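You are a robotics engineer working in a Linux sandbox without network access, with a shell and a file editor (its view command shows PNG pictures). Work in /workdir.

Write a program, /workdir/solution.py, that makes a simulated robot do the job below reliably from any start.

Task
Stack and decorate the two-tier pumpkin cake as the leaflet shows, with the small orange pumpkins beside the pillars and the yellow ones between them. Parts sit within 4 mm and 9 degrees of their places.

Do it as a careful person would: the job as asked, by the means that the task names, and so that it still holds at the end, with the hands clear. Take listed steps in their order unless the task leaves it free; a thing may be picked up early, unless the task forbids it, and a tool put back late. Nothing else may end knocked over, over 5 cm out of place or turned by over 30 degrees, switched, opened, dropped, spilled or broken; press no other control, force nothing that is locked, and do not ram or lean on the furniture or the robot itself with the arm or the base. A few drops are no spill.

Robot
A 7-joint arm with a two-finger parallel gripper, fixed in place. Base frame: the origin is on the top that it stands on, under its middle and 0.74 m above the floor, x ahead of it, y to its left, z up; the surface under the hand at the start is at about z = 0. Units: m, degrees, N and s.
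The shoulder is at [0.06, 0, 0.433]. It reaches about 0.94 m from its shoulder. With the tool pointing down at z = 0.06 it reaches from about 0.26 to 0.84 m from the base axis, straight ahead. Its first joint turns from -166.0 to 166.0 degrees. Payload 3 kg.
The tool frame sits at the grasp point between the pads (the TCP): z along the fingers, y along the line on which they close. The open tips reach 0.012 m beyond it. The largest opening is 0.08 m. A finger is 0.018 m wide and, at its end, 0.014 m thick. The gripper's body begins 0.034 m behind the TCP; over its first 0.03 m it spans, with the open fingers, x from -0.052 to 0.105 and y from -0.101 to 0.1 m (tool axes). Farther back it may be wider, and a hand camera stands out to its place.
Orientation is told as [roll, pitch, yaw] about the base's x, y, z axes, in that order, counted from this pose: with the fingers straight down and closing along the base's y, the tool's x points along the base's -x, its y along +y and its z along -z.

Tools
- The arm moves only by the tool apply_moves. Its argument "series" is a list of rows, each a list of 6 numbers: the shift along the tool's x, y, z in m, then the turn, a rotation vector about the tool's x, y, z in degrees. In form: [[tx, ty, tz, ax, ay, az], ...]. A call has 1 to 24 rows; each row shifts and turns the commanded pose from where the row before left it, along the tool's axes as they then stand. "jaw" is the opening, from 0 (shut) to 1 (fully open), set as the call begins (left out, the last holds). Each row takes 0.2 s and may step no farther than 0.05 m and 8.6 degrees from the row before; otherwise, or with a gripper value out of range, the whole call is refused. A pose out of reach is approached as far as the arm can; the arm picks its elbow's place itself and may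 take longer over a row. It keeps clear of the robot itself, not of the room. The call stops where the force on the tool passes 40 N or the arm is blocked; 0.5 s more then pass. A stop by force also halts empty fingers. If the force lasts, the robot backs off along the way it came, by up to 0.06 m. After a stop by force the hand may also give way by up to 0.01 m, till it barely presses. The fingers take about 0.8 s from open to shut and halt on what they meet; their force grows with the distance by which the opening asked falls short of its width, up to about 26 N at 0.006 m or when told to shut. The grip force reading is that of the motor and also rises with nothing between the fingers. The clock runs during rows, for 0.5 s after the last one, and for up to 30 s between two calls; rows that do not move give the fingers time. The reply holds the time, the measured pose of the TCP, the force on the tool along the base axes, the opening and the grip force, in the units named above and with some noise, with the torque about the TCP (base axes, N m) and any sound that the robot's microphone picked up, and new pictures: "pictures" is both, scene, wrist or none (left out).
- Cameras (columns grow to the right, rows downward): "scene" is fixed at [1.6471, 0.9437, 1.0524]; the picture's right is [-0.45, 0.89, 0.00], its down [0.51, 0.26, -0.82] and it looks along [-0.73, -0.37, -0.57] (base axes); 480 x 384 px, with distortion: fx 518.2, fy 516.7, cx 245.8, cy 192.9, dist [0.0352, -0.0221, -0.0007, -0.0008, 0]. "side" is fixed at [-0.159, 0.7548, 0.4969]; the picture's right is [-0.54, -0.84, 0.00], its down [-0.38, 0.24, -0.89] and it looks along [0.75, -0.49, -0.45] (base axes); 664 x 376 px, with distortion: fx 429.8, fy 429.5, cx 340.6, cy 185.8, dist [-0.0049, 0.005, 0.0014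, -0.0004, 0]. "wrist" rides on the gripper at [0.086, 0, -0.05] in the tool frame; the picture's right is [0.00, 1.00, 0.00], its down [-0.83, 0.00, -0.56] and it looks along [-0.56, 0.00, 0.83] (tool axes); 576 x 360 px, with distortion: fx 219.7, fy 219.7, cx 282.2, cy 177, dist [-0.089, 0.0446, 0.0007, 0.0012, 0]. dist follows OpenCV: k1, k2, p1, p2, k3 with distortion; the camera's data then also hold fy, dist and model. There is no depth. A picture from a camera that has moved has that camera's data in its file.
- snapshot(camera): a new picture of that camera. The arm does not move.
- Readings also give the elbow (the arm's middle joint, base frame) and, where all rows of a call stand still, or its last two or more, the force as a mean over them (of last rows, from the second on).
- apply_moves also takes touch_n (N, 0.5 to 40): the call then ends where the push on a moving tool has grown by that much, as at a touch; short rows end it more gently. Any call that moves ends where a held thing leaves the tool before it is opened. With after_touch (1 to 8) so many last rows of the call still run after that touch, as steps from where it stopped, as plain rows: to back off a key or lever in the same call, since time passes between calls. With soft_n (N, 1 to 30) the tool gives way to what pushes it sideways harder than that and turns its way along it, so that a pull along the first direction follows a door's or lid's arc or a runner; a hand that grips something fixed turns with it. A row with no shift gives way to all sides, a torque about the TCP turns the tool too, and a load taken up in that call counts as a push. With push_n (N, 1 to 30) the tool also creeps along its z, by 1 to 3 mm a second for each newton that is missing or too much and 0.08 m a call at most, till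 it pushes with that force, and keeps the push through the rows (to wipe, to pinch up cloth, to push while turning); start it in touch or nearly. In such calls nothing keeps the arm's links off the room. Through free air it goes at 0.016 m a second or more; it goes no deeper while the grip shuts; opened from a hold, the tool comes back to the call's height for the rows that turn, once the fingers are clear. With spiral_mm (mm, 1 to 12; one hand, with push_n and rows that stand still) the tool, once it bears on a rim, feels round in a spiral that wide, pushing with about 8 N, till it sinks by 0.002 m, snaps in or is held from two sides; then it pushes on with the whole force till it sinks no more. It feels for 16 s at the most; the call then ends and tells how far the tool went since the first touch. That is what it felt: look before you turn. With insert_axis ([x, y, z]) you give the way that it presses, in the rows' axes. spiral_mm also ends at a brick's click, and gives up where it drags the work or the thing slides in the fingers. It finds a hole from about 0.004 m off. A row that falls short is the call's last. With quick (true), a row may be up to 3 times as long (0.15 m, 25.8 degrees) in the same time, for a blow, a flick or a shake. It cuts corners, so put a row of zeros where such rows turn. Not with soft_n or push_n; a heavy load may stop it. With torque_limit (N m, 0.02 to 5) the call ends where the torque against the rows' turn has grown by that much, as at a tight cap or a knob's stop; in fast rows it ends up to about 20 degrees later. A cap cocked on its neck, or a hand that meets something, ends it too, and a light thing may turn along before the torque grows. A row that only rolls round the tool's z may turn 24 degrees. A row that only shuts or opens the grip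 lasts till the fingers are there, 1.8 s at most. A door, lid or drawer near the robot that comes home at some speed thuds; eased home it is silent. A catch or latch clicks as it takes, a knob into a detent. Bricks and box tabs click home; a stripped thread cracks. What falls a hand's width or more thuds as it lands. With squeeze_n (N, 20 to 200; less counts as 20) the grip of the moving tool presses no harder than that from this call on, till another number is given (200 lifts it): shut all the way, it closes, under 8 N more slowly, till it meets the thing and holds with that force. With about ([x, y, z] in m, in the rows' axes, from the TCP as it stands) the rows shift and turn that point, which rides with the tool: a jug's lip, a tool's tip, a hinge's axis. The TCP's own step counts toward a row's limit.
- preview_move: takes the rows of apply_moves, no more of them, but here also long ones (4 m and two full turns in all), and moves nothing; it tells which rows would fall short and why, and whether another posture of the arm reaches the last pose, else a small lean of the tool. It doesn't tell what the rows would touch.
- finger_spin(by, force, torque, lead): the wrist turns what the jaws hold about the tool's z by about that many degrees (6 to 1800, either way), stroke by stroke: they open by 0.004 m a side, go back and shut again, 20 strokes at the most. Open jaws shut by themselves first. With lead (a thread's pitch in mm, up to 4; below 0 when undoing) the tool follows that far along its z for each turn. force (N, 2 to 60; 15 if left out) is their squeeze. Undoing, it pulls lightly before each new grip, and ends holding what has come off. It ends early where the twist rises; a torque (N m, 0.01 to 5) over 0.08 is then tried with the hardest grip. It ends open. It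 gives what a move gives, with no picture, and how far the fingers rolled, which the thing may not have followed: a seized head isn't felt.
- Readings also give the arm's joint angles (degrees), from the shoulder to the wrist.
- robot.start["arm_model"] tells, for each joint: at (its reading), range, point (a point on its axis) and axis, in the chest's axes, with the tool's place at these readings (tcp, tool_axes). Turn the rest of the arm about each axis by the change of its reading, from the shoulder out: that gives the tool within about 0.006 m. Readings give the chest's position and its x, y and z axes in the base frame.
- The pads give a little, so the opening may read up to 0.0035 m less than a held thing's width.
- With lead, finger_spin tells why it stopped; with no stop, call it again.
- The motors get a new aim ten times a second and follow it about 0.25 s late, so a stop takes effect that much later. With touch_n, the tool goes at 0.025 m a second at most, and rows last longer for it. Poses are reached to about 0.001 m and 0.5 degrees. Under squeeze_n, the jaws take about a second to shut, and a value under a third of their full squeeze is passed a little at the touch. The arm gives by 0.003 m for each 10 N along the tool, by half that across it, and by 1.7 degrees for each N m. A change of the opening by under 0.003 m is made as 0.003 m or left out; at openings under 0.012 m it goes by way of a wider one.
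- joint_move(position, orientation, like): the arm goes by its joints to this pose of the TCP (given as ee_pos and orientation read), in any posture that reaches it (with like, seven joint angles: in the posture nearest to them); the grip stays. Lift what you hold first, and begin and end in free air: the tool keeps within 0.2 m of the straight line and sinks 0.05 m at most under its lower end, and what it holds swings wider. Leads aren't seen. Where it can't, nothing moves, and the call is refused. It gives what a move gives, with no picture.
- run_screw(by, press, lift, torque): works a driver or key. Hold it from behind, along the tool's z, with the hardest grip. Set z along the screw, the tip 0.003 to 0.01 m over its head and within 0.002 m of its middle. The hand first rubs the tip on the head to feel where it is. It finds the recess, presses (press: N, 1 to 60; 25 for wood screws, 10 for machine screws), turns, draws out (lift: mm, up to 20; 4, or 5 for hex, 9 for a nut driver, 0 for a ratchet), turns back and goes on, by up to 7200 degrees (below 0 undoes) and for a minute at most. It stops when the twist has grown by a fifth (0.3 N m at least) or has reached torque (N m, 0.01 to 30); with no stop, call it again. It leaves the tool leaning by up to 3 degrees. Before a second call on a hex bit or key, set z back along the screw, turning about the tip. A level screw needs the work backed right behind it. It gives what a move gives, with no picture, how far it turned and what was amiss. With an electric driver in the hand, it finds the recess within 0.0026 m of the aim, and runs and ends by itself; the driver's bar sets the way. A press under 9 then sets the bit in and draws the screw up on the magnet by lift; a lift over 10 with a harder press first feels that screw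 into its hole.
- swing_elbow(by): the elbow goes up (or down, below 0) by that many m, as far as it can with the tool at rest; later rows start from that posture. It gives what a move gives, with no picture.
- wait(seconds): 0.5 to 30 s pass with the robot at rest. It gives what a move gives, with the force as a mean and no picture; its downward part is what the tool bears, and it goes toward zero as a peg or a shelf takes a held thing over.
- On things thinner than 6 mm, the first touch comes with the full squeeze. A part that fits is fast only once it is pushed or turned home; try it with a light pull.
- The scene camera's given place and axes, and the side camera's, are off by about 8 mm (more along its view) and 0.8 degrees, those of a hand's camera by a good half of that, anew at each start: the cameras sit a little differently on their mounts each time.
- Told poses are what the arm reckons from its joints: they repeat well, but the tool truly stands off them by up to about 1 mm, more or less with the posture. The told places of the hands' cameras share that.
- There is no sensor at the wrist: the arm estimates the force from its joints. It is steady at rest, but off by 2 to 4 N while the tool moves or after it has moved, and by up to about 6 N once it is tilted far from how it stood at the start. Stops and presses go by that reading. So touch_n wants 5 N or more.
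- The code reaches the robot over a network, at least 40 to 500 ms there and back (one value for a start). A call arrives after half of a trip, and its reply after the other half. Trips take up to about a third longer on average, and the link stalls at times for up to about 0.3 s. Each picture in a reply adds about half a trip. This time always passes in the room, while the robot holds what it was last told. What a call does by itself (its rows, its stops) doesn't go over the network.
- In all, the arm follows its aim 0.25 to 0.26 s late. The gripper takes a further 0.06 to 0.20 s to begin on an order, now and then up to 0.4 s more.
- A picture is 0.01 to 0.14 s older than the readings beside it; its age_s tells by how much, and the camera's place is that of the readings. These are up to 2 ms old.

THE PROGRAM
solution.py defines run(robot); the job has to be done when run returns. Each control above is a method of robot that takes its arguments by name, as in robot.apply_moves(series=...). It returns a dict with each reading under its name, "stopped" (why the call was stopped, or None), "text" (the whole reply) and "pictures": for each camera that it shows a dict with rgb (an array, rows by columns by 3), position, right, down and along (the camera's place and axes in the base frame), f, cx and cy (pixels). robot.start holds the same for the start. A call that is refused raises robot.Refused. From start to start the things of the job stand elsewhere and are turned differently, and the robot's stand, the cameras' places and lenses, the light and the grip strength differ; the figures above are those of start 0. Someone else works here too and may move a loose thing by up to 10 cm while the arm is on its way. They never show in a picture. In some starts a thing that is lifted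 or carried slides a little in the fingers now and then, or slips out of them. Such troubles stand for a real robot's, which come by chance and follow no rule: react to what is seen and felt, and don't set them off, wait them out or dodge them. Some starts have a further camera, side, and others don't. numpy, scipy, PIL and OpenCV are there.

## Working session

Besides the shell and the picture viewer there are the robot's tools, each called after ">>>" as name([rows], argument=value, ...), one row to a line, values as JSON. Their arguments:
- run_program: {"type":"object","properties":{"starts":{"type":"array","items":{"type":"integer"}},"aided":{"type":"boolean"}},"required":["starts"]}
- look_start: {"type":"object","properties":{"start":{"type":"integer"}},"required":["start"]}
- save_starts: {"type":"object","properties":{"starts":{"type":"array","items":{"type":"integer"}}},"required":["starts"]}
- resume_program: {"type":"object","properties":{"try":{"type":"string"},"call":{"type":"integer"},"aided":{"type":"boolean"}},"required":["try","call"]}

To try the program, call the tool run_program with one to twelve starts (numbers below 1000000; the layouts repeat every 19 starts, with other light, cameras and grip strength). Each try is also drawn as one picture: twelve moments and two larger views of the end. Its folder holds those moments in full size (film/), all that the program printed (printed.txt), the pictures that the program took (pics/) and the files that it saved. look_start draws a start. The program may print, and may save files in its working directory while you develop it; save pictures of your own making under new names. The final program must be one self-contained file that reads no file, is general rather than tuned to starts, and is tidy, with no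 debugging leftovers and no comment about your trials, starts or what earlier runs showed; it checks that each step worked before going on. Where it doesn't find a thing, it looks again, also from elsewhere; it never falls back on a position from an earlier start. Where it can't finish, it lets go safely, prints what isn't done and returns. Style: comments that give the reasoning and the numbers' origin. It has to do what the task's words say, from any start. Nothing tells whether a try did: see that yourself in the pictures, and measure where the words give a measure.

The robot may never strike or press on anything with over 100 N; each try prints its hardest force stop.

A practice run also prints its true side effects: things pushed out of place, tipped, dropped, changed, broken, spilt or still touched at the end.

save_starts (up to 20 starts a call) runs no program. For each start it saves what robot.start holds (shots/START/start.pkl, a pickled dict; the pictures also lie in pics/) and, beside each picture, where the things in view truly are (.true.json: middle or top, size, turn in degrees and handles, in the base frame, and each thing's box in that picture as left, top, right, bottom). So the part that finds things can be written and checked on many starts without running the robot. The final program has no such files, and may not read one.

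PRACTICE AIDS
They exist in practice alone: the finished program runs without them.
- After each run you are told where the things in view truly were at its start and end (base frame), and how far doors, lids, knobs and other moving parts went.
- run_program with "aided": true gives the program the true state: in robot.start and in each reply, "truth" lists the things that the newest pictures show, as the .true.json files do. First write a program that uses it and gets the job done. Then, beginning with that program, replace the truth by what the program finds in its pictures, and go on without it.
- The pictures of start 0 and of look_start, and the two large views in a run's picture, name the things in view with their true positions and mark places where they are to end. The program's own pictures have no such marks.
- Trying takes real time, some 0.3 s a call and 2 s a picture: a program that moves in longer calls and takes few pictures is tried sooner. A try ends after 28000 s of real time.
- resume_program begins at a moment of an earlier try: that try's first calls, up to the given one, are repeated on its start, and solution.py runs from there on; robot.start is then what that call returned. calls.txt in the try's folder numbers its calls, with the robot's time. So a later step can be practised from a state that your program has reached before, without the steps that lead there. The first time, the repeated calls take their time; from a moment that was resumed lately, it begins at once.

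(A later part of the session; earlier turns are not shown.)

>>> resume_program(try="092_start11", call=1, aided=true)

```text
start 11: the program ran to its end; ended at 82 s after 50 calls; force stops 0; side effects: none; picture: runs/103_start11/film.png
truly, at the start (base frame, m): cake pillar middle [0.687, 0.38, 0.07], turned -169.0 degrees; cake pillar middle [0.751, 0.393, 0.07], turned -169.0 degrees; cake pillar middle [0.814, 0.406, 0.07], turned -169.0 degrees; small sugar pumpkin middle [0.223, 0.401, 0.036], turned -174.0 degrees; small sugar pumpkin middle [0.158, 0.394, 0.036], turned -174.0 degrees; small sugar pumpkin middle [0.165, 0.329, 0.036], turned -174.0 degrees; small sugar pumpkin middle [0.23, 0.336, 0.036], turned -174.0 degrees; small sugar pumpkin middle [0.093, 0.387, 0.036], turned -174.0 degrees; small sugar pumpkin middle [0.1, 0.322, 0.036], turned -174.0 degrees; small cake tier middle [0.781, 0.246, 0.073], turned -169.0 degrees; large sugar pumpkin middle [0.215, 0.239, 0.041], turned -174.0 degrees; cinnamon stick middle [0.13, 0.23, 0.032], turned -174.0 degrees; large cake tier middle [0.465, 0.255, 0.039], turned -180.0 degrees; cake leaflet middle [0.449, -0.026, 0.133], turned 178.0 degrees
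truly, at the end (base frame, m): cake pillar middle [0.687, 0.38, 0.07], turned -169.0 degrees; cake pillar middle [0.751, 0.393, 0.07], turned -169.0 degrees; cake pillar middle [0.814, 0.406, 0.07], turned -169.0 degrees; small sugar pumpkin middle [0.223, 0.401, 0.036], turned -174.0 degrees; small sugar pumpkin middle [0.158, 0.394, 0.036], turned -174.0 degrees; small sugar pumpkin middle [0.165, 0.329, 0.036], turned -174.0 degrees; small sugar pumpkin middle [0.23, 0.336, 0.036], turned -174.0 degrees; small sugar pumpkin middle [0.093, 0.387, 0.036], turned -174.0 degrees; small sugar pumpkin middle [0.1, 0.322, 0.036], turned -174.0 degrees; small cake tier middle [0.781, 0.246, 0.073], turned -169.0 degrees; large sugar pumpkin middle [0.215, 0.239, 0.041], turned -174.0 degrees; cinnamon stick middle [0.13, 0.23, 0.032], turned -174.0 degrees; large cake tier middle [0.465, 0.255, 0.039], turned -180.0 degrees; cake leaflet middle [0.449, -0.026, 0.133], turned 178.0 degrees
0.0008 72.0 71.2>72.0,72.0(1.5) 70.4>72.0,72.0(1.5) 69.6>69.0,69.0(1.6) 68.8>69.0,69.0(1.5)
0.0012 72.0 70.8>72.0,72.0(1.6) 69.6>69.0,69.0(1.5) 68.4>69.0,69.0(1.6) 67.2>69.0,69.0(1.5)
0.0016 72.0 70.4>72.0,72.0(1.5) 68.8>69.0,69.0(1.5) 67.2>69.0,69.0(1.5) 65.6>66.0,66.0(1.6)
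0.002 72.0 70.0>69.0,69.0(1.6) 68.0>69.0,69.0(1.6) 66.0>66.0,66.0(1.5) 64.0>63.0,63.0(1.5)
0.0025 72.0 69.5>69.0,69.0(1.5) 67.0>66.0,66.0(1.6) 64.5>66.0,66.0(1.6) 62.0>62.0,62.0(1.6)
```

```bash
cd /workdir; ls; ls src dev; wc -l src/*.py; cat dev/mk.sh dev/mkr.sh
```

```text
__pycache__
dev
pics
runs
shots
solution.py
src
start0
dev:
a.png
all_scene.png
all_side.png
all_wrist.png
b.png
ba.py
base.py
body.py
c.png
data.py
debug.py
e.py
e0.py
ed.py
flat.py
job_truth.py
lay.py
lib.py
lib0.py
mk.sh
mkr.sh
mont.py
mounts.pkl
offl.py
ov.py
plan0.py
pr.sh
reach.py
rect.py
ser.py
show.py
sq.py
t.py
t2.py
tier_t.py

src:
p0_kit.py
p1_arm.py
p2_plan.py
p3_see.py
p4_job.py
p5_run.py
   51 src/p0_kit.py
  187 src/p1_arm.py
  175 src/p2_plan.py
  430 src/p3_see.py
  206 src/p4_job.py
  440 src/p5_run.py
 1489 total
cd /workdir; cat src/p1_arm.py src/p0_kit.py src/p2_plan.py src/p3_see.py src/p4_job.py src/p5_run.py "$@" > solution.py; python -m py_compile solution.py
# mkr.sh statefile script
cd /workdir; (echo "STATE='''"; cat $1; echo "'''.strip()") > dev/_state.py; sh dev/mk.sh dev/debug.py dev/_state.py $2
```

```bash
cd /workdir; cat src/p1_arm.py src/p0_kit.py src/p4_job.py
```

```text
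"""Stacks and decorates the two-tier pumpkin cake, in the leaflet's order.

Lengths are in m, angles in degrees, forces in N; places are in the base frame, table at z = 0.
Sizes of the kit and of the hand are fixed; every place is found anew in the pictures.
"""
import itertools
from collections import namedtuple

import cv2
import numpy as np
from scipy.ndimage import gaussian_filter1d, map_coordinates
from scipy.optimize import least_squares
from scipy.spatial.transform import Rotation

UP = np.array([0.0, 0.0, 1.0])
FINGERS_DOWN = np.diag([-1.0, 1.0, -1.0])   # the tool's axes at orientation [0, 0, 0]
FULL_OPENING = 0.08


class Trouble(Exception):
    """A step did not work; the caller looks again and retries, or gives up."""


# ---------------------------------------------------------------------------------- geometry

def heading(azimuth):
    return np.array([np.cos(np.radians(azimuth)), np.sin(np.radians(azimuth)), 0.0])


def azimuth_of(v):
    return np.degrees(np.arctan2(v[1], v[0]))


def wrap(angle, period=360.0):
    return (angle + period / 2) % period - period / 2


def at_height(point, z):
    return np.array([point[0], point[1], z])


def apart(a, b):
    """Distance seen from above."""
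    return np.hypot(a[0] - b[0], a[1] - b[1])


def unit(v):
    return v / np.linalg.norm(v, axis=-1, keepdims=True)


def turned(axis, angle):
    return Rotation.from_euler(axis, angle, degrees=True).as_matrix()


def leaning(yaw, lean):
    """Tool axes with level jaws and the fingers tipped by `lean` from straight down toward `yaw`."""
    return turned('z', yaw) @ turned('y', -lean) @ FINGERS_DOWN


def sideways(azimuth, pitch):
    """Tool axes with one finger above the other, coming from `azimuth`, `pitch` below level."""
    out, s, c = heading(azimuth), np.sin(np.radians(pitch)), np.cos(np.radians(pitch))
    y, z = c * UP - s * out, -c * out - s * UP
    return np.stack([np.cross(y, z), y, z], axis=1)


# --------------------------------------------------------------------------------------- arm

class Kinematics:
    """The arm as robot.start describes it; used to pick postures and to check their paths."""

    def __init__(self, start):
        model, axes = start['arm_model'], np.array(start['chest axes']).T
        origin = np.array(start['chest position'])
        self.q0 = np.array(model['at'])
        self.low, self.high = np.array(model['range']).T
        self.points = np.array(model['point']) @ axes.T + origin
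        self.axes = unit(np.array(model['axis']) @ axes.T)
        self.tcp = axes @ model['tcp'] + origin
        self.tool = Rotation.from_matrix(axes @ np.array(model['tool_axes']).T).as_matrix()

    def forward(self, q):
        """The tool's place and axes, and each joint's point and axis."""
        turns = Rotation.from_rotvec(self.axes * np.radians(q - self.q0)[:, None]).as_matrix()
        R, shift = np.eye(3), np.zeros(3)
        points, axes = np.empty((7, 3)), np.empty((7, 3))
        for i in range(7):
            points[i], axes[i] = R @ self.points[i] + shift, R @ self.axes[i]
            R = R @ turns[i]
            shift = points[i] - R @ self.points[i]
        return R @ self.tcp + shift, R @ self.tool, points, axes

    def inverse(self, p, R, seed):
        """Damped least squares; the spare joint keeps the elbow up and the joints off their ends."""
        q = np.array(seed, float)
        for i in range(60):
            place, tool, points, axes = self.forward(q)
            error = np.r_[p - place, 0.3 * Rotation.from_matrix(R @ tool.T).as_rotvec()]
            if i > 14 and np.linalg.norm(error) < 2e-4:
                return q
            jacobian = np.vstack([np.cross(axes, place - points).T, 0.3 * axes.T])
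            inverse = jacobian.T @ np.linalg.inv(jacobian @ jacobian.T + 1e-4 * np.eye(6))
            wish = 0.5 * (np.exp((self.low - q) / 8) - np.exp((q - self.high) / 8))
            wish[2] -= 0.8 * np.radians(q[2])
            change = inverse @ error + (i < 14) * (wish - inverse @ (jacobian @ wish))
            change *= min(1.0, 0.3 / (np.abs(change).max() + 1e-9))
            q = np.clip(q + np.degrees(change), self.low + 1, self.high - 1)
        return None

    def seeds(self, p, R):
        """First guesses: the arm turned toward the point, the wrist straight or bent either way."""
        toward = azimuth_of(p - self.points[0])
        if abs(R[2, 1]) > 0.7:
            return [np.array([toward + 15, 45, 0, 100, -70, 80, -125])]
        roll = (toward - azimuth_of(R[:, 1]) + 90 + 225) % 360 - 225
        return [np.array([toward, 20, 0, 125, 0, 45, roll])]

    def margin(self, q):
        return min((q - self.low).min(), (self.high - q).min())


class Arm:
    """The robot's calls, with poses in the base frame."""

    def __init__(self, robot):
        self.robot, self.reply = robot, robot.start
        self.aim = self.p, self.R       # the commanded pose, from which the rows count
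        self.trim = np.zeros(3)         # what has to be added to an aim for the tool to get there

    p = property(lambda self: np.array(self.reply['ee_pos']))
    R = property(lambda self: turned('xyz', self.reply['orientation']) @ FINGERS_DOWN)
    q = property(lambda self: np.array(self.reply['joint angles']))
    force = property(lambda self: np.array(self.reply['contact_force']))
    width = property(lambda self: self.reply['grip_width'])
    squeeze = property(lambda self: self.reply['grip_force'])

    def _rows(self, p, R, step, turn):
        p0, R0 = self.aim
        spin = Rotation.from_matrix(R0.T @ R).as_rotvec()
        count = max(1, int(np.ceil(max(np.linalg.norm(p - p0) / step,
                                       np.degrees(np.linalg.norm(spin)) / turn))))
        frames = [R0 @ Rotation.from_rotvec(spin * i / count).as_matrix() for i in range(count)]
        return [np.r_[frame.T @ (p - p0) / count, np.degrees(spin) / count].tolist() for frame in frames]

    def move(self, p, R, step=0.02, turn=6.0, rest=0, **options):
        """Goes straight to the pose, `step` per 0.2 s; returns why it was stopped, or None."""
        rows = self._rows(p + self.trim, R, step, turn) + [[0.0] * 6] * rest
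        for first in range(0, len(rows), 24):
            self.reply = self.robot.apply_moves(series=rows[first:first + 24], **options)
            if self.reply['stopped']:
                self.aim, self.trim = (self.p, self.R), np.zeros(3)
                return self.reply['stopped']
        self.aim = p + self.trim, R
        return None

    def align(self, p, R, point=np.zeros(3)):
        """Goes to the pose and takes out what `point` (tool axes) is still off by, if over 0.4 mm."""
        stopped = self.move(p, R, step=0.006)
        for _ in range(2):
            error = p + R @ point - (self.p + self.R @ point)
            if stopped or np.linalg.norm(error) < 0.0004:
                break
            self.trim = self.trim + np.clip(error, -0.005, 0.005)
            stopped = self.move(p, R)
        return stopped

    def swing(self, p, R, q):
        """Goes by the joints to the pose, in the posture nearest to q."""
        angles = Rotation.from_matrix(R @ FINGERS_DOWN).as_euler('xyz', degrees=True)
        self.reply = self.robot.joint_move(position=p.tolist(), orientation=angles.tolist(), like=q.tolist())
        self.aim = (self.p, self.R) if self.reply['stopped'] else (p, R)
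        self.trim = np.zeros(3)
        return self.reply['stopped']

    def stay(self, rows=1, **options):
        self.reply = self.robot.apply_moves(series=[[0.0] * 6] * rows, **options)
        if self.reply['stopped']:
            self.aim, self.trim = (self.p, self.R), np.zeros(3)

    def jaws(self, opening, **options):
        self.stay(3, jaw=float(np.clip(opening / FULL_OPENING, 0, 1)), **options)

    def picture(self):
        """A still row first: a picture is up to 0.14 s older than the pose that comes with it."""
        self.stay(pictures='wrist')
        return self.reply['pictures']['wrist']


# ----------------------------------------------------------------------------------- the kit

BOARD_TOP = 0.012
CAKE_TOP, CAKE_RADIUS = 0.078, 0.103                  # the large tier, with its piped edge
PILLAR_RING, PUMPKIN_RING = 0.045, 0.081              # the circles that its holes lie on
PILLAR_HOLE, PICK_HOLE, PILLAR_MOUTH, STICK_HOLE = 0.0082, 0.0029, 0.005, 0.0045    # radii
PILLAR_TOP = 0.127
PEDESTAL_TOP, PEDESTAL_RADIUS = 0.052, 0.03
PLATE_RADIUS, PLATE_THICKNESS, PEG_LENGTH = 0.068, 0.004, 0.012
TIER_RADIUS, TIER_HEIGHT = 0.047, 0.054               # the small tier, from the plate's underside
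TIER_TOP = PILLAR_TOP + TIER_HEIGHT
SPONGE_HEIGHTS = (0.013, 0.024, 0.026, 0.028, 0.030, 0.042, 0.044)
CREAM_EDGES = ((0.016, 1), (0.0214, -1), (0.0333, 1), (0.0387, -1))     # height; +1: the cream is above
TIER_BOARD = ((-0.115, -0.1), (0.185, 0.1))           # corners, from the pedestal, x toward the pillars
LEAFLET_SIZE, LEAFLET_LEAN, LEAFLET_TOP = np.array([0.42, 0.308]), 30.5, 0.27    # the tallest thing

# A part that stands upright in a holder and goes upright into a hole. foot, top, holder (its rim)
# and grip (the TCP) are heights while it is in the holder; `sunk` is how deep it goes into its hole.
# The grip is as high as still holds well, so that the finger tips stay off the icing. Leans: pillars
# stand at the edge of the reach, so the fingers point outward; for pumpkins the hand leans away
# from the pillars and the camera looks down on the hole; the stick stands close under the robot's
# plate and is taken almost from the side, with the pads' front half (`short`).
Kind = namedtuple('Kind', 'name radius foot top holder grip short sunk opening leans')
PILLAR = Kind('pillar', 0.008, 0.012, 0.127, 0.027, 0.118, 0.0, 0.066, 0.036, (15, 25, 35))
ORANGE = Kind('orange pumpkin', 0.0125, 0.014, 0.058, 0.034, 0.0505, 0.0, 0.020, 0.040, (-15, -22))
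YELLOW = ORANGE._replace(name='yellow pumpkin')
LARGE = Kind('large pumpkin', 0.022, 0.014, 0.068, 0.034, 0.056, 0.0, 0.020, 0.060, (-15, -25, -35))
STICK = Kind('cinnamon stick', 0.004, 0.012, 0.052, 0.027, 0.0435, 0.004, 0.014, 0.020, (-40, -48, -55, -62))

# A hole in the large tier: the part that it takes, its circle and its azimuth from a pillar's hole.
Place = namedtuple('Place', 'kind ring angle')
PLACES = [Place(kind, ring, angle + offset)
          for kind, ring, offset in ((PILLAR, PILLAR_RING, 0), (ORANGE, PUMPKIN_RING, 0), (YELLOW, PUMPKIN_RING, 60))
          for angle in (0, 120, 240)]
TOPPINGS = [Place(LARGE, 0, 0), Place(STICK, 0, 0)]     # on the small tier, one in the other

Pose = namedtuple('Pose', 'middle yaw')


def seated_top(kind, height):
    """The height of a part's top when it stands in a hole whose rim is at `height`."""
    return height - kind.sunk + kind.top - kind.foot


class Disc(Pose):
    """The large tier; yaw is the azimuth of a pillar's hole."""

    def hole(self, place):
        return at_height(self.middle + place.ring * heading(self.yaw + place.angle), CAKE_TOP)



# ------------------------------------------------------------------- ways of doing each thing

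CAMERA = np.array([0.087, 0.0, -0.05])                                      # in the tool's axes
CAMERA_AXES = np.array([[0, 1, 0], [-0.83, 0, -0.56], [-0.56, 0, 0.83]]).T  # right, down, along
GAZE = 23       # from the fingers to the middle of the picture's part above them

Grip = namedtuple('Grip', 'kind tip axis')  # a held part's lower end and its axis, in the tool's axes


def part_balls(grip):
    kind = grip.kind
    if kind in (PILLAR, STICK):
        stations = [(h, kind.radius) for h in np.linspace(kind.radius, kind.top - kind.foot - kind.radius, 12)]
    else:
        stations = [(0.002, 0.002), (0.01, 0.002), ((kind.holder + kind.top) / 2 - kind.foot, kind.radius)]
    return np.array([[*(grip.tip + h * grip.axis), r] for h, r in stations])


def finger_balls(opening):
    """Each finger with its mount, a little enlarged: what has to be left out of a picture."""
    finger = np.vstack([FINGER, [[x, y, -0.046, 0.003] for x in (-0.009, 0.009) for y in (0.014, 0.03)]])
    finger = finger + [0, opening / 2, 0, 0.0015]
    return [finger, finger * [1, -1, 1, 1]]


def sight_balls(target):
    """Points on the line from the camera to `target` (tool axes), which must not be hidden."""
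    way = CAMERA - target
    lengths = np.arange(0.02, np.linalg.norm(way), 0.01)
    return np.c_[target + lengths[:, None] * unit(way), np.zeros(len(lengths))]


def way_out(R):
    """Straight up; backward along the fingers where they lie nearly level under something."""
    return UP if R[2, 2] < -0.8 else -R[:, 2]


class Table:
    """Where the things are, as last seen."""

    def __init__(self):
        self.cake = self.leaflet = None
        self.board = None       # the tier board: its pedestal, and the azimuth of the pillars' end
        self.tier = None        # the small tier's middle while it stands on the pedestal
        self.patches = []       # the two blue boards, as points
        self.waiting = []       # (kind, place) of the parts in their holders
        self.holders = []       # (kind, place) of the emptied holders
        self.filled = set()     # the PLACES that are done
        self.stacked = []       # (radius, top) of the small tier and of what stands on it

    def hole(self, place):
        if place.ring:
            return self.cake.hole(place)
        return at_height(self.cake.middle, self.stacked[(LARGE, STICK).index(place.kind)][1])

    def drums(self):
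        """The cake so far."""
        drums = [(*self.cake.middle[:2], CAKE_RADIUS, 0, CAKE_TOP)]
        drums += [(*self.hole(p)[:2], p.kind.radius, 0, seated_top(p.kind, CAKE_TOP)) for p in self.filled if p.ring]
        if self.stacked:
            drums.append((*self.cake.middle[:2], PLATE_RADIUS, 0, PILLAR_TOP + PLATE_THICKNESS))
        return drums + [(*self.cake.middle[:2], radius, 0, top) for radius, top in self.stacked]

    def obstacles(self, skip=None, sink=None, floor=BOARD_TOP):
        """`skip`: a spot whose things are left out. `sink`: the height of a top that a part goes into."""
        drums = [(*p[:2], kind.radius, 0, kind.top) for kind, p in self.waiting]
        drums += [(*p[:2], 0.012 if kind is PILLAR else 0.009, 0, kind.holder) for kind, p in self.holders]
        if self.board:
            drums.append((*self.board.middle[:2], PEDESTAL_RADIUS, 0, PEDESTAL_TOP))
        if self.tier is not None:
            drums += [(*self.tier[:2], PLATE_RADIUS, 0, PEDESTAL_TOP + PLATE_THICKNESS),
                      (*self.tier[:2], TIER_RADIUS, 0, PEDESTAL_TOP + TIER_HEIGHT)]
        drums = [d for d in drums if skip is None or apart(d, skip) > 0.02]
        if self.cake:
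            drums += [(*d[:4], d[4] - 0.03 * (d[4] == sink)) for d in self.drums()]
        if not self.leaflet:
            return Obstacles(drums, floor=LEAFLET_TOP)
        axes, half = turned('z', self.leaflet.yaw) @ turned('y', LEAFLET_LEAN), np.array([0.03, *LEAFLET_SIZE / 2])
        return Obstacles(drums, [(self.leaflet.middle + axes @ (half * [1, 0, 1]), axes, half)], floor)


def view_ways(points, distance, slants, balls, earlier=(), toward=None):
    """Poses that show the points above the fingers, looking at one of the `slants` from straight down."""
    for (rank, slant), yaw in itertools.product(enumerate(slants), range(0, 360, 15)):
        R = leaning(yaw, slant - GAZE)
        camera = points.mean(axis=0) - distance * leaning(yaw, slant)[:, 2]
        right, down, ahead = ((points - camera) @ R @ CAMERA_AXES).T
        outside = (np.abs(right) > 1.15 * ahead) | (down < -0.75 * ahead) | (down > 0.27 * ahead)
        again = sum(np.linalg.norm(camera - c) < 0.3 * distance for c in earlier)
        astray = 0.0 if toward is None else abs(wrap(yaw - toward)) / 60
        yield Way(3 * outside.mean() + 0.1 * rank + again + astray, [(camera - R @ CAMERA, R)], [balls])


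def pick_ways(kind, spot):
    """Look from 6 cm back, slide in along the fingers, lift clear of the holder, and leave."""
    spread, shut = hand_balls(kind.opening), hand_balls(2 * kind.radius)
    for (rank, lean), yaw in itertools.product(enumerate(kind.leans), range(0, 360, 15 if kind is not STICK else 6)):
        R = leaning(yaw, lean)
        fingers = R[:, 2]
        grasp = at_height(spot, kind.grip) - kind.short * fingers
        grip = Grip(kind, R.T @ (at_height(spot, kind.foot) - grasp), R.T @ UP)
        lifted = grasp + (kind.holder - kind.foot + 0.002) * UP
        sight = sight_balls(R.T @ (at_height(spot, kind.top) - grasp) + [0, 0, 0.06])
        poses = [grasp - 0.06 * fingers, grasp - 0.025 * fingers, grasp, lifted, lifted + 0.05 * way_out(R)]
        balls = [np.vstack([spread, sight]), spread, spread, shut, np.vstack([shut, part_balls(grip)])]
        yield Way(0.1 * rank, [(p, R) for p in poses], balls, grip)


def set_ways(grip, hole):
    """Look from a little way out, come over the hole, sink the part, open; the part's axis is upright."""
    kind = grip.kind
    lean = np.degrees(np.arctan2(-grip.axis[0], -grip.axis[2]))
    holding, spread = np.vstack([hand_balls(2 * kind.radius), part_balls(grip)]), hand_balls(kind.opening - 0.004)
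    for yaw in range(0, 360, 10):
        R = leaning(yaw, lean)
        over = hole - R @ grip.tip
        look = over + 0.008 * UP + (0.03 * UP if lean > 0 else -0.05 * R[:, 2])    # the part mustn't hide the hole
        poses = [look, over + 0.008 * UP, over - kind.sunk * UP]
        balls = [np.vstack([holding, sight_balls(R.T @ (hole - look))]), holding, spread]
        yield Way(0.0, [(p, R) for p in poses], balls)


# The small tier is wider than the jaws open and its plate is too thin to carry it in a pinch, so it
# is taken as a sandwich: one finger under the plate, the other on the icing. The hand is 0.2 m tall
# this way round and can only get under the plate pitched by 29 degrees; the lower finger then tips
# the tier on its pedestal. Each stage is (distance of the lower pad's heel from the pedestal's axis,
# its height, the hand's pitch). The tip stops 3 mm short of the pedestal, and the last stage is such
# that the tier lies parallel to the fingers when the upper pad arrives, else that pad levers it out.
SCOOP = [(0.097, 0.066, 36), (0.077, 0.0505, 34), (0.065, 0.0495, 31), (0.056, 0.0495, 29),
         (0.050, 0.0515, 27.5), (0.049, 0.0595, 21), (0.047, 0.065, 18)]
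LIFT = [(0.006, 15), (0.03, 14), (0.13, 14)]    # (rise, pitch) with the tier in the grip
# The upper pad only gets wholly onto the icing if the tier overhangs toward the hand. Its pegs
# stand 11 mm off the pedestal, so this much is free.
OVERHANG = 0.008
SANDWICH = 0.0455       # the opening at which the cake pushes back with about 6 N; 7 N would dent it

# The tier in that grip, in the tool's axes: the middle of its underside and its axis, and the
# hand's azimuth from a peg.
HeldTier = namedtuple('HeldTier', 'middle axis offset')
WELL_HELD = HeldTier(np.array([0.0, -TIER_HEIGHT / 2, 0.041]), np.array([0.0, 1.0, 0.0]), 60.0)


def tier_balls(held):
    """The plate's rim, the circle of the pegs' tips and the cake."""
    forward = unit(np.cross([1, 0, 0], held.axis))
    rim = circle(1, 0, 24) @ [np.cross(held.axis, forward), forward, held.axis]
    return np.vstack([np.c_[held.middle + radius * rim + rise * held.axis, np.full(len(rim), ball)]
                      for radius, rise, ball in ((0.064, 0.002, 0.004), (0.042, -0.006, 0.006), (0.03, 0.034, 0.018))])


def scoop_ways(board):
    """From any side that leaves the lower finger room beside the pegs, and later the pillars.

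    The pegs can't be seen; they lie 60 and 180 degrees from the board's long axis.
    """
    spread, holding = hand_balls(FULL_OPENING), np.vstack([hand_balls(SANDWICH), tier_balls(WELL_HELD)])
    for azimuth in board.yaw + np.arange(0, 360, 2):
        offset = wrap(azimuth - board.yaw - 60, 120)
        if abs(offset) < 26:
            continue
        poses = []
        for reach, height, pitch in SCOOP:
            R = sideways(azimuth, pitch)
            poses.append((at_height(board.middle + reach * heading(azimuth), height) + R @ [0, FULL_OPENING / 2, 0.005], R))
        poses.insert(0, (poses[0][0] + 0.1 * UP, poses[0][1]))
        poses += [(poses[-1][0] + rise * UP, sideways(azimuth, pitch)) for rise, pitch in LIFT]
        balls = [spread] * (len(poses) - len(LIFT)) + [holding] * len(LIFT)
        yield Way(max(0, 36 - abs(offset)) / 15, poses, balls, (azimuth, offset))


PUSH_OPENING = 0.016


def push_ways(middle, goal):
    """Two finger tips, a little apart so that it doesn't turn, slide the tier by its side."""
    ahead = unit(at_height(goal - middle, 0))
    touch = TIER_RADIUS + 0.008         # half a finger's width, less what the gap between them swallows
    behind = at_height(middle - (touch + 0.009) * ahead, PEDESTAL_TOP + TIER_HEIGHT / 2)
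    end = at_height(goal - touch * ahead, behind[2])
    for yaw in azimuth_of(ahead) + np.array([0, 180]):
        poses = [behind + 0.06 * UP, behind, end, end - 0.008 * ahead, behind + 0.06 * UP]
        yield Way(0.0, [(p, leaning(yaw, 0)) for p in poses], [hand_balls(PUSH_OPENING)] * len(poses))


# (rise, shift toward the hand) of the far peg's root over its pillar's mouth: the tilted peg's tip
# is 3 mm nearer than its root, so it comes down on that slant. Then the open lower finger draws
# out and sinks, which lets the near pegs down into their pillars, and leaves under the plate.
LOWER = [(0.07, 0.0), (0.016, -0.003), (0.008, -0.002), (0.001, -0.001)]
LEAVE = [(0.0, 0.014), (-0.005, 0.024), (-0.009, 0.032), (-0.009, 0.065)]


def stack_ways(held, cake):
    """The tier comes down tilted, far peg first; any of the three pillars may take that peg."""
    gripping, spread = hand_balls(SANDWICH), hand_balls(FULL_OPENING)
    balls = [np.vstack([gripping, tier_balls(held)])] + [gripping] * (len(LOWER) - 1) + [spread] * len(LEAVE)
    far = wrap(held.offset - 180, 120) + 180
    toward = np.array([np.sin(np.radians(far)), 0, -np.cos(np.radians(far))])
    peg = held.middle + PILLAR_RING * unit(toward - (toward @ held.axis) * held.axis)
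    for pillar, pitch in itertools.product(cake.yaw + np.array([0, 120, 240]), range(14, 19)):
        azimuth = pillar + far
        R = sideways(azimuth, pitch)
        seated = at_height(cake.middle + PILLAR_RING * heading(pillar), PILLAR_TOP) - R @ peg
        poses = [(seated + rise * UP + shift * heading(azimuth), R) for rise, shift in LOWER + LEAVE]
        yield Way(0.4 * (pitch - 14), poses, balls, (azimuth, pitch))
```

```bash
cd /workdir; cat src/p5_run.py
```

```text
# ----------------------------------------------------------------------------------- the job

class Job:
    ATTEMPTS = 4        # at each step

    def __init__(self, robot):
        self.robot, self.arm, self.table = robot, Arm(robot), Table()
        self.planner = Planner(self.arm)
        self.mount, self.calibrated = np.zeros(6), False
        self.held = None        # a Grip or a HeldTier
        self.origin = None      # how the held thing was taken: (poses, index of the grasp, opening)

    # ------------------------------------------------------------------------------ moving

    def load(self):
        if self.held is None:
            return []
        return [part_balls(self.held) if isinstance(self.held, Grip) else tier_balls(self.held)]

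    def check_hold(self):
        """A hard part keeps the jaws apart (the pads give by up to 5 mm); the soft tier pushes back."""
        if isinstance(self.held, Grip):
            holding = -0.006 < self.arm.width - 2 * self.held.kind.radius < 0.003
        else:
            holding = self.held is None or self.arm.squeeze > 2
        if not holding:
            self.held = None
            raise Trouble('the thing is not in the fingers')

    def follow(self, motion):
        """A stop for a lost thing also comes when it has only slid; then the move goes on."""
        for _ in range(3):
            stopped = motion()
            self.check_hold()
            if not stopped:
                return
            if 'left the tool' not in stopped:
                break
        raise Trouble(f'the arm was stopped ({stopped})')

    def go(self, p, R, **options):
        self.follow(lambda: self.arm.move(p, R, **options))

    def plan(self, ways, obstacles, what, least=0.001):
        way = self.planner.best(ways, obstacles, least)
        if way is None:
            raise Trouble(f'there is no free way to {what}')
        return way

    def travel(self, way):
        balls = np.vstack([hand_balls(self.arm.width), *self.load()])
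        self.follow(lambda: self.planner.travel(way, self.table.obstacles(), balls))

    def back_off(self):
        """Out from between things after a step has failed; a hand that is high up is clear already."""
        arm = self.arm
        if self.table.obstacles().gap(posed(np.vstack([hand_balls(arm.width), *self.load()]), arm.p, arm.R)) < 0.01:
            arm.move(arm.p + 0.04 * (UP if self.held else way_out(arm.R)), arm.R, step=0.005)

    # ----------------------------------------------------------------------------- looking

    def view(self, hidden=()):
        picture, arm = self.arm.picture(), self.arm
        self.check_hold()
        carried = finger_balls(arm.width) + self.load()
        return View(picture, self.mount, [posed(balls, arm.p, arm.R) for balls in carried] + list(hidden))

    def look_at(self, points, distance, slants, earlier=None, toward=None, hidden=()):
        """Goes where the points are in view, but not to an `earlier` place of the camera."""
        earlier = [] if earlier is None else earlier
        balls = np.vstack([hand_balls(self.arm.width), *self.load()])
        ways = view_ways(points, distance, slants, balls, earlier, toward)
        self.travel(self.plan(ways, self.table.obstacles(), 'look from', least=0.012))
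        view = self.view(hidden)
        earlier.append(view.origin)
        return view

    def glance(self):
        """A first idea of the cake and the leaflet from the fixed camera, good to about 2 cm."""
        view = View(self.robot.start['pictures']['scene'])
        for middle, _, _ in search(view, CAKE_PATTERN, grid([0.3, 0], 0.75, 0.02), 0.02, least=0.7):
            self.table.cake, self.table.leaflet = Disc(middle, 0.0), find_leaflet(view, middle, least=0.55)

    def overview(self):
        """From high up: the cake roughly, the leaflet and the two boards; sweeps the table if need be."""
        table, earlier = self.table, []
        sweep = [0.5 * heading(azimuth) for azimuth in (0, 35, -35, 70, -70)]
        middle = table.cake.middle if table.cake else sweep.pop(0)
        for _ in range(9):
            points = circle(0.25, 0.03)
            if table.leaflet:       # the boards lie left and right of the cake, as the leaflet faces it
                points = points * [0.8, 1.5, 1] @ turned('z', table.leaflet.yaw).T
            view = self.look_at(middle + points, 0.46, (5, 15, -10), earlier)
            found = search(view, CAKE_PATTERN, grid(middle, 0.3, 0.015), 0.015, least=0.6)
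            if found:
                middle = found[0][0]
                table.leaflet = (find_leaflet(view, middle, table.leaflet) or find_leaflet(view, middle)
                                 or table.leaflet)
                table.patches = blue_patches(view, middle)
                if table.leaflet and len(table.patches) == 2:
                    table.cake = Disc(middle, table.cake.yaw if table.cake else 0.0)
                    return view
            elif sweep:
                middle = sweep.pop(0)
        raise Trouble('the cake, the leaflet and the two boards were not all found')

    def calibrate(self):
        """The hand's camera is up to 1 cm off its told place; the cake's holes, seen from four sides, tell how."""
        table, views, cakes = self.table, [], []
        for turn, slant in ((-70, 28), (70, 28), (0, 38), (0, -10), (-35, 10), (35, 10)):
            view = self.look_at(table.cake.middle + circle(0.09, CAKE_TOP), 0.21, (slant,),
                                toward=azimuth_of(table.cake.middle) + turn)
            cake = find_cake(view, table.cake.middle, 0.04, table.filled)
            if cake:
                views, cakes = views + [view], cakes + [cake]
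            if len(views) == 4:
                mount, cake, misfit = calibrate(views, cakes, table.filled)
                if misfit < 1.2:
                    self.mount, self.calibrated, table.cake = mount, True, cake
                    return
                break
        raise Trouble("the cake's holes were not seen in the same places from four sides")

    def locate_cake(self):
        """By its marks; once the small tier covers those, by the topmost hole."""
        table, earlier = self.table, []
        for _ in range(3):
            top = table.stacked[-1][1] if table.stacked else CAKE_TOP
            view = self.look_at(table.cake.middle + circle(0.09, top), 0.23, (5, 18), earlier)
            if table.stacked:
                hole = find_hole(view, at_height(table.cake.middle, top), (PICK_HOLE, STICK_HOLE)[len(table.stacked) > 1], 0.025)
                cake = None if hole is None else table.cake._replace(middle=at_height(hole, 0))
            else:
                cake = find_cake(view, table.cake.middle, 0.12, table.filled)
            if cake:
                table.cake = cake
                return
        raise Trouble('the cake is not where it was')

    def missing(self):
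        """The kinds of which fewer are known than the cake still needs."""
        needed = [place.kind for place in PLACES + TOPPINGS if place not in self.table.filled]
        known = [kind for kind, _ in self.table.waiting] + ([self.held.kind] if isinstance(self.held, Grip) else [])
        return [kind for kind in set(needed) if known.count(kind) < needed.count(kind)]

    def look_at_boards(self):
        """Finds the parts and the small tier; looks from other sides while something is missing."""
        table, earlier = self.table, []
        table.waiting, table.tier = [], None
        # What stands on the cake must not be taken for a part on a board behind it.
        cake = [np.c_[np.vstack([circle(r, z) for z in (0, top)]) + [x, y, 0], np.zeros(24)]
                for x, y, r, _, top in table.drums()]
        for patch in table.patches * 4:
            points = np.vstack([patch[::3], patch[::7] + 0.09 * UP])
            view = self.look_at(points, 0.3, (15, 5, -15, 28), earlier, hidden=cake)
            poses = on_blue(view, grid(patch.mean(axis=0), 0.2, 0.003))
            for shape, count in ((PILLAR, 3), (LARGE, 1), (ORANGE, 6), (STICK, 1)):
                for kind, spot in find_parts(view, shape, poses, count):
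                    if all(apart(spot, other) > 0.03 for _, other in table.waiting):
                        table.waiting.append((kind, spot))
            if table.tier is None and not table.stacked:
                table.tier = find_tier(view, patch.mean(axis=0), 0.15)
                if table.tier is not None:
                    table.board = find_board(view, table.tier) or table.board
            if not self.missing() and (table.stacked or table.tier is not None and table.board):
                return

    def survey(self):
        view = self.overview()
        if self.calibrated:
            self.locate_cake()
        else:
            self.calibrate()
            view.remount(self.mount)
            self.table.leaflet = find_leaflet(view, self.table.cake.middle, self.table.leaflet) or self.table.leaflet
        self.look_at_boards()

    # ------------------------------------------------------------------- the upright parts

    def pick(self, kind):
        table, arm = self.table, self.arm
        options = [(self.planner.best(pick_ways(kind, spot), table.obstacles(skip=spot)), spot)
                   for other, spot in table.waiting if other is kind]
        if not any(way for way, _ in options):
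            raise Trouble(f'no {kind.name} was found within reach')
        way, spot = min((option for option in options if option[0]), key=lambda option: option[0].cost)
        arm.jaws(kind.opening)
        self.travel(way)
        # Measured again from the very posture that takes it, so that the arm's own errors cancel.
        found = find_parts(self.view(), kind, grid(spot, 0.006, 0.003), 1)
        if not found or found[0][0] is not kind or apart(found[0][1], spot) > 0.006:
            raise Trouble(f'the {kind.name} is not where it was')
        poses = [(p + found[0][1] - spot, R) for p, R in way.poses]
        self.go(*poses[1])
        self.go(*poses[2], step=0.008)
        arm.jaws(0.0, squeeze_n=20 if kind is STICK else 200)       # the full squeeze cracks cinnamon
        table.waiting = [entry for entry in table.waiting if entry[1] is not spot]
        table.holders.append((kind, spot))
        self.held, self.origin = way.note, (poses, 2, kind.opening)
        self.check_hold()
        self.go(*poses[3], step=0.006)
        self.go(*poses[4])

    def sight_hole(self, view, place):
        """The hole as this picture has it; one that doesn't show is inferred from the nearest marks."""
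        table = self.table
        hole = table.hole(place)
        if not place.ring:
            return find_hole(view, hole, PICK_HOLE if place.kind is LARGE else STICK_HOLE, 0.005)
        marks = sight_marks(view, table.cake, table.filled)
        if place in marks or not marks:
            return marks.get(place)
        return hole + np.average([at_height(p - table.hole(other), 0) for other, p in marks.items()], axis=0,
                                 weights=[(apart(p, hole) + 0.02) ** -2 for p in marks.values()])

    def come_over(self, place):
        """Brings the held part to its hole; returns the hole and the tool's axes."""
        table, confirmed = self.table, False
        for _ in range(3):
            expected = table.hole(place)
            way = self.plan(set_ways(self.held, expected), table.obstacles(sink=expected[2]), 'the hole')
            self.travel(way)
            hole = self.sight_hole(self.view(), place)
            if hole is not None or confirmed:
                return expected if hole is None else hole, way.poses[0][1]
            self.locate_cake()
            confirmed = apart(table.hole(place), expected) < 0.003
        raise Trouble('the hole was not found')

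    def enters(self, over, R):
        """Sinks the tip 8 mm, feeling at rest after each step, as the force is unsteady on the move.

        A tip beside the hole meets about 1.5 N for each mm, so these steps end under the 7 N that dent.
        """
        arm = self.arm
        self.go(over + 0.002 * UP, R, step=0.004, rest=2)
        force, sag = arm.force[2], arm.p[2] - over[2] - 0.002
        for depth in (0.001, 0.0022, 0.0036, 0.0055, 0.008):
            self.go(over - depth * UP, R, rest=2)
            if arm.force[2] - force > 3.2 or arm.p[2] - (over[2] - depth) - sag > 0.0015:
                self.go(over + 0.005 * UP, R)
                return False
        return True

    def set_in(self, place):
        table, arm, kind = self.table, self.arm, place.kind
        hole, R = self.come_over(place)
        aim = hole - R @ self.held.tip
        self.follow(lambda: arm.align(aim + 0.008 * UP, R, self.held.tip))
        # A hole catches a tip from 2 mm off; a ring of tries that far apart covers 4 mm.
        forward = azimuth_of(np.cross(R[:, 1], UP))
        tries = [aim] + [aim + 0.0025 * heading(forward + angle) for angle in (0, 180, 60, 240, 120, 300)]
        over = next((p for p in tries if self.enters(p, R)), None)
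        if over is None:
            raise Trouble(f'the {kind.name} did not go into its hole')
        # The fit is loose, so the part settles by itself; the last 3.5 mm are spare for one that has slid.
        arm.move(over - (kind.sunk - 0.0035) * UP, R, step=0.005, touch_n=6)
        self.check_hold()
        if over[2] - arm.p[2] < kind.sunk - 0.009:
            self.go(over + 0.008 * UP, R, step=0.005)
            raise Trouble(f'the {kind.name} stuck in its hole')
        self.held = None
        arm.jaws(kind.opening - 0.004 * (kind is not STICK))
        table.filled.add(place)
        if not place.ring:
            table.stacked.append((kind.radius, seated_top(kind, hole[2])))
        self.go(arm.aim[0] - 0.03 * R[:, 2], R, step=0.01)
        self.go(arm.aim[0] + 0.03 * UP, R)
        earlier = []
        if not (stands_in(self.view(), kind, hole) or any(
                stands_in(self.look_at(hole + circle(0.04, 0.02), 0.2, (30, 40), earlier), kind, hole) for _ in range(3))):
            table.filled.remove(place)
            del table.stacked[len(table.stacked) - (not place.ring):]
            raise Trouble(f'the {kind.name} does not stand in its hole')

    def add_part(self, place):
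        if self.held is None:
            self.pick(place.kind)
        self.set_in(place)

    # ---------------------------------------------------------------------- the small tier

    def measure_tier(self):
        """The tier and its board in one picture, so that the one is known well against the other."""
        table, earlier = self.table, []
        for _ in range(3):
            points = table.board.middle + board_edges(0.01, 3)[0] @ turned('z', table.board.yaw).T
            view = self.look_at(points, 0.3, (10, 0, 25), earlier)
            tier, board = find_tier(view, table.board.middle, 0.03), find_board(view, table.board.middle)
            if tier is not None and board:
                table.tier, table.board = tier, board
                return
        raise Trouble('the small tier is not on its pedestal')

    def overhang_tier(self, azimuth):
        table = self.table
        for _ in range(4):
            goal = table.board.middle + OVERHANG * heading(azimuth)
            if apart(table.tier, goal) < 0.002:
                return
            way = self.plan(push_ways(table.tier, goal), table.obstacles(skip=table.board.middle), 'the small tier')
            self.arm.jaws(PUSH_OPENING)
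            self.travel(way)
            self.follow(lambda: self.arm.align(*way.poses[1]))
            self.go(*way.poses[2], step=0.002)
            for pose in way.poses[3:]:
                self.go(*pose)
            self.arm.jaws(FULL_OPENING)
            self.measure_tier()
        raise Trouble('the small tier did not slide to the edge of its pedestal')

    def sight_held_tier(self):
        """Measures the tier in the grip; returns a view of what lies beyond it."""
        arm, picture = self.arm, self.arm.picture()
        self.check_hold()
        view = View(picture, self.mount, [posed(balls, arm.p, arm.R) for balls in finger_balls(arm.width)])
        fit = fit_tier(view, arm.p + arm.R @ self.held.middle, arm.R @ self.held.axis, squashed=0.16)
        if fit is None:
            raise Trouble('the small tier sits badly in the grip')
        self.held = self.held._replace(middle=arm.R.T @ (fit[0] - arm.p), axis=arm.R.T @ fit[1])
        # Farther out than 47 mm the pad is on the cake's rounded edge, and it works its way out.
        if self.held.middle[2] > 0.047 or self.held.axis[1] < np.cos(np.radians(6)):
            raise Trouble('the small tier sits badly in the grip')
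        return View(picture, self.mount, [posed(balls, arm.p, arm.R) for balls in finger_balls(arm.width) + self.load()])

    def take_tier(self):
        table, arm = self.table, self.arm
        arm.jaws(FULL_OPENING, squeeze_n=200)
        self.measure_tier()
        # The hand's model is generous at its lower end, which has to come within a hair of the table.
        obstacles = table.obstacles(skip=table.board.middle, floor=-0.01)
        way = self.plan(scoop_ways(table.board), obstacles, 'the small tier', least=0.0005)
        (azimuth, offset), planned = way.note, table.board.middle
        self.overhang_tier(azimuth)
        self.travel(way)
        self.follow(lambda: arm.align(*way.poses[1]))
        fit = fit_tier(self.view(), at_height(table.tier, PEDESTAL_TOP), UP)
        if fit is None:
            raise Trouble('the small tier is not where it was')
        # Sideways the hand lines up with the tier; ahead it is the pedestal that limits it.
        pedestal = table.board.middle + (table.tier - table.board.middle) @ heading(azimuth + 90) * heading(azimuth + 90)
        shift = at_height(pedestal + fit[0] - table.tier - planned, 0)
        poses = [(p + shift, R) for p, R in way.poses]
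        grasp = len(SCOOP)
        for pose in poses[2:5]:
            self.go(*pose, step=0.004)
        for pose in poses[5:grasp + 1]:
            self.go(*pose, step=0.002, turn=1.0)
        arm.jaws(SANDWICH)
        if arm.squeeze < 5:     # the tier's weight, 4 cm beyond the pads, needs that; 3 mm is the least step
            arm.jaws(SANDWICH - 0.0031)
        self.held, self.origin, table.tier = WELL_HELD._replace(offset=offset), (poses, grasp, FULL_OPENING), None
        for pose in poses[grasp + 1:-1]:
            self.go(*pose, step=0.003, turn=1.5)
        self.sight_held_tier()
        self.go(*poses[-1], step=0.01)

    def stack_tier(self):
        table, arm = self.table, self.arm
        self.locate_cake()
        self.take_tier()
        planned = self.plan(stack_ways(self.held, table.cake), table.obstacles(), 'the pillars')
        self.travel(planned)
        # The tier and the pillars' mouths in one picture: the camera's errors are the same for both.
        mouths = sight_marks(self.sight_held_tier(), table.cake, table.filled)
        if len(mouths) < 2:
            raise Trouble('the pillars are not where they were')
        shift = at_height(np.mean([p - table.hole(place) for place, p in mouths.items()], axis=0), 0)
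        cake = table.cake._replace(middle=table.cake.middle + shift)
        poses = next(way.poses for way in stack_ways(self.held, cake) if way.note == planned.note)
        self.follow(lambda: arm.align(*poses[1]))
        for pose in poses[2:len(LOWER)]:
            self.go(*pose, step=0.002)
        self.held = None
        arm.jaws(FULL_OPENING)
        table.stacked.append((TIER_RADIUS, TIER_TOP))
        for pose in poses[len(LOWER):]:
            self.go(*pose, step=0.003)
        fit = fit_tier(self.view(), at_height(cake.middle, PILLAR_TOP), UP)
        self.go(poses[-1][0] + 0.03 * heading(planned.note[0]) + 0.08 * UP, poses[-1][1])
        # A peg on a pillar's rim would hold that side 12 mm up, which tilts the tier by 10 degrees.
        if fit is None or np.linalg.norm(fit[0] - at_height(cake.middle, PILLAR_TOP)) > 0.004 or fit[1][2] < np.cos(np.radians(3)):
            raise Trouble('the small tier does not sit on its pillars')

    # ---------------------------------------------------------------------------- the whole

    def put_back(self):
        """Takes the held thing back along the way it was taken."""
        poses, grasp, opening = self.origin
        q = self.planner.posture(*poses[-1])
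        self.travel(Way(0.0, poses[-1:], None, q=self.arm.q if q is None else q))
        for pose in poses[-2:grasp:-1]:
            self.go(*pose, step=0.006, turn=1.5)
        self.arm.move(*poses[grasp], step=0.003, turn=1.5, touch_n=6)
        self.held = None
        self.arm.jaws(opening)
        for pose in poses[grasp - 1::-1]:
            self.go(*pose, step=0.005, turn=1.5)

    def attempt(self, step, *arguments):
        """After any trouble, everything is looked at anew: things may have been moved or have fallen."""
        for failures in range(self.ATTEMPTS):
            try:
                if failures:
                    self.back_off()
                    if isinstance(self.held, HeldTier) or self.held and failures == 2:
                        self.put_back()
                if failures or not self.table.patches:
                    self.survey()
                return step(*arguments)
            except Trouble as trouble:
                last = trouble
        raise last

    def give_up(self, trouble):
        try:
            self.back_off()
            if self.held:
                self.put_back()
        except Trouble as further:
            print(f'Could not put the held thing back: {further}.')
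        left = [place.kind.name for place in PLACES + TOPPINGS if place not in self.table.filled]
        print(f'Stopped: {trouble}. Not done:', ', '.join(left + ['small tier'] * (not self.table.stacked)))

    def run(self):
        self.glance()
        try:
            for place in PLACES:
                self.attempt(self.add_part, place)
            self.attempt(self.stack_tier)
            for place in TOPPINGS:
                self.attempt(self.add_part, place)
        except Trouble as trouble:
            self.give_up(trouble)


def run(robot):
    Job(robot).run()
```

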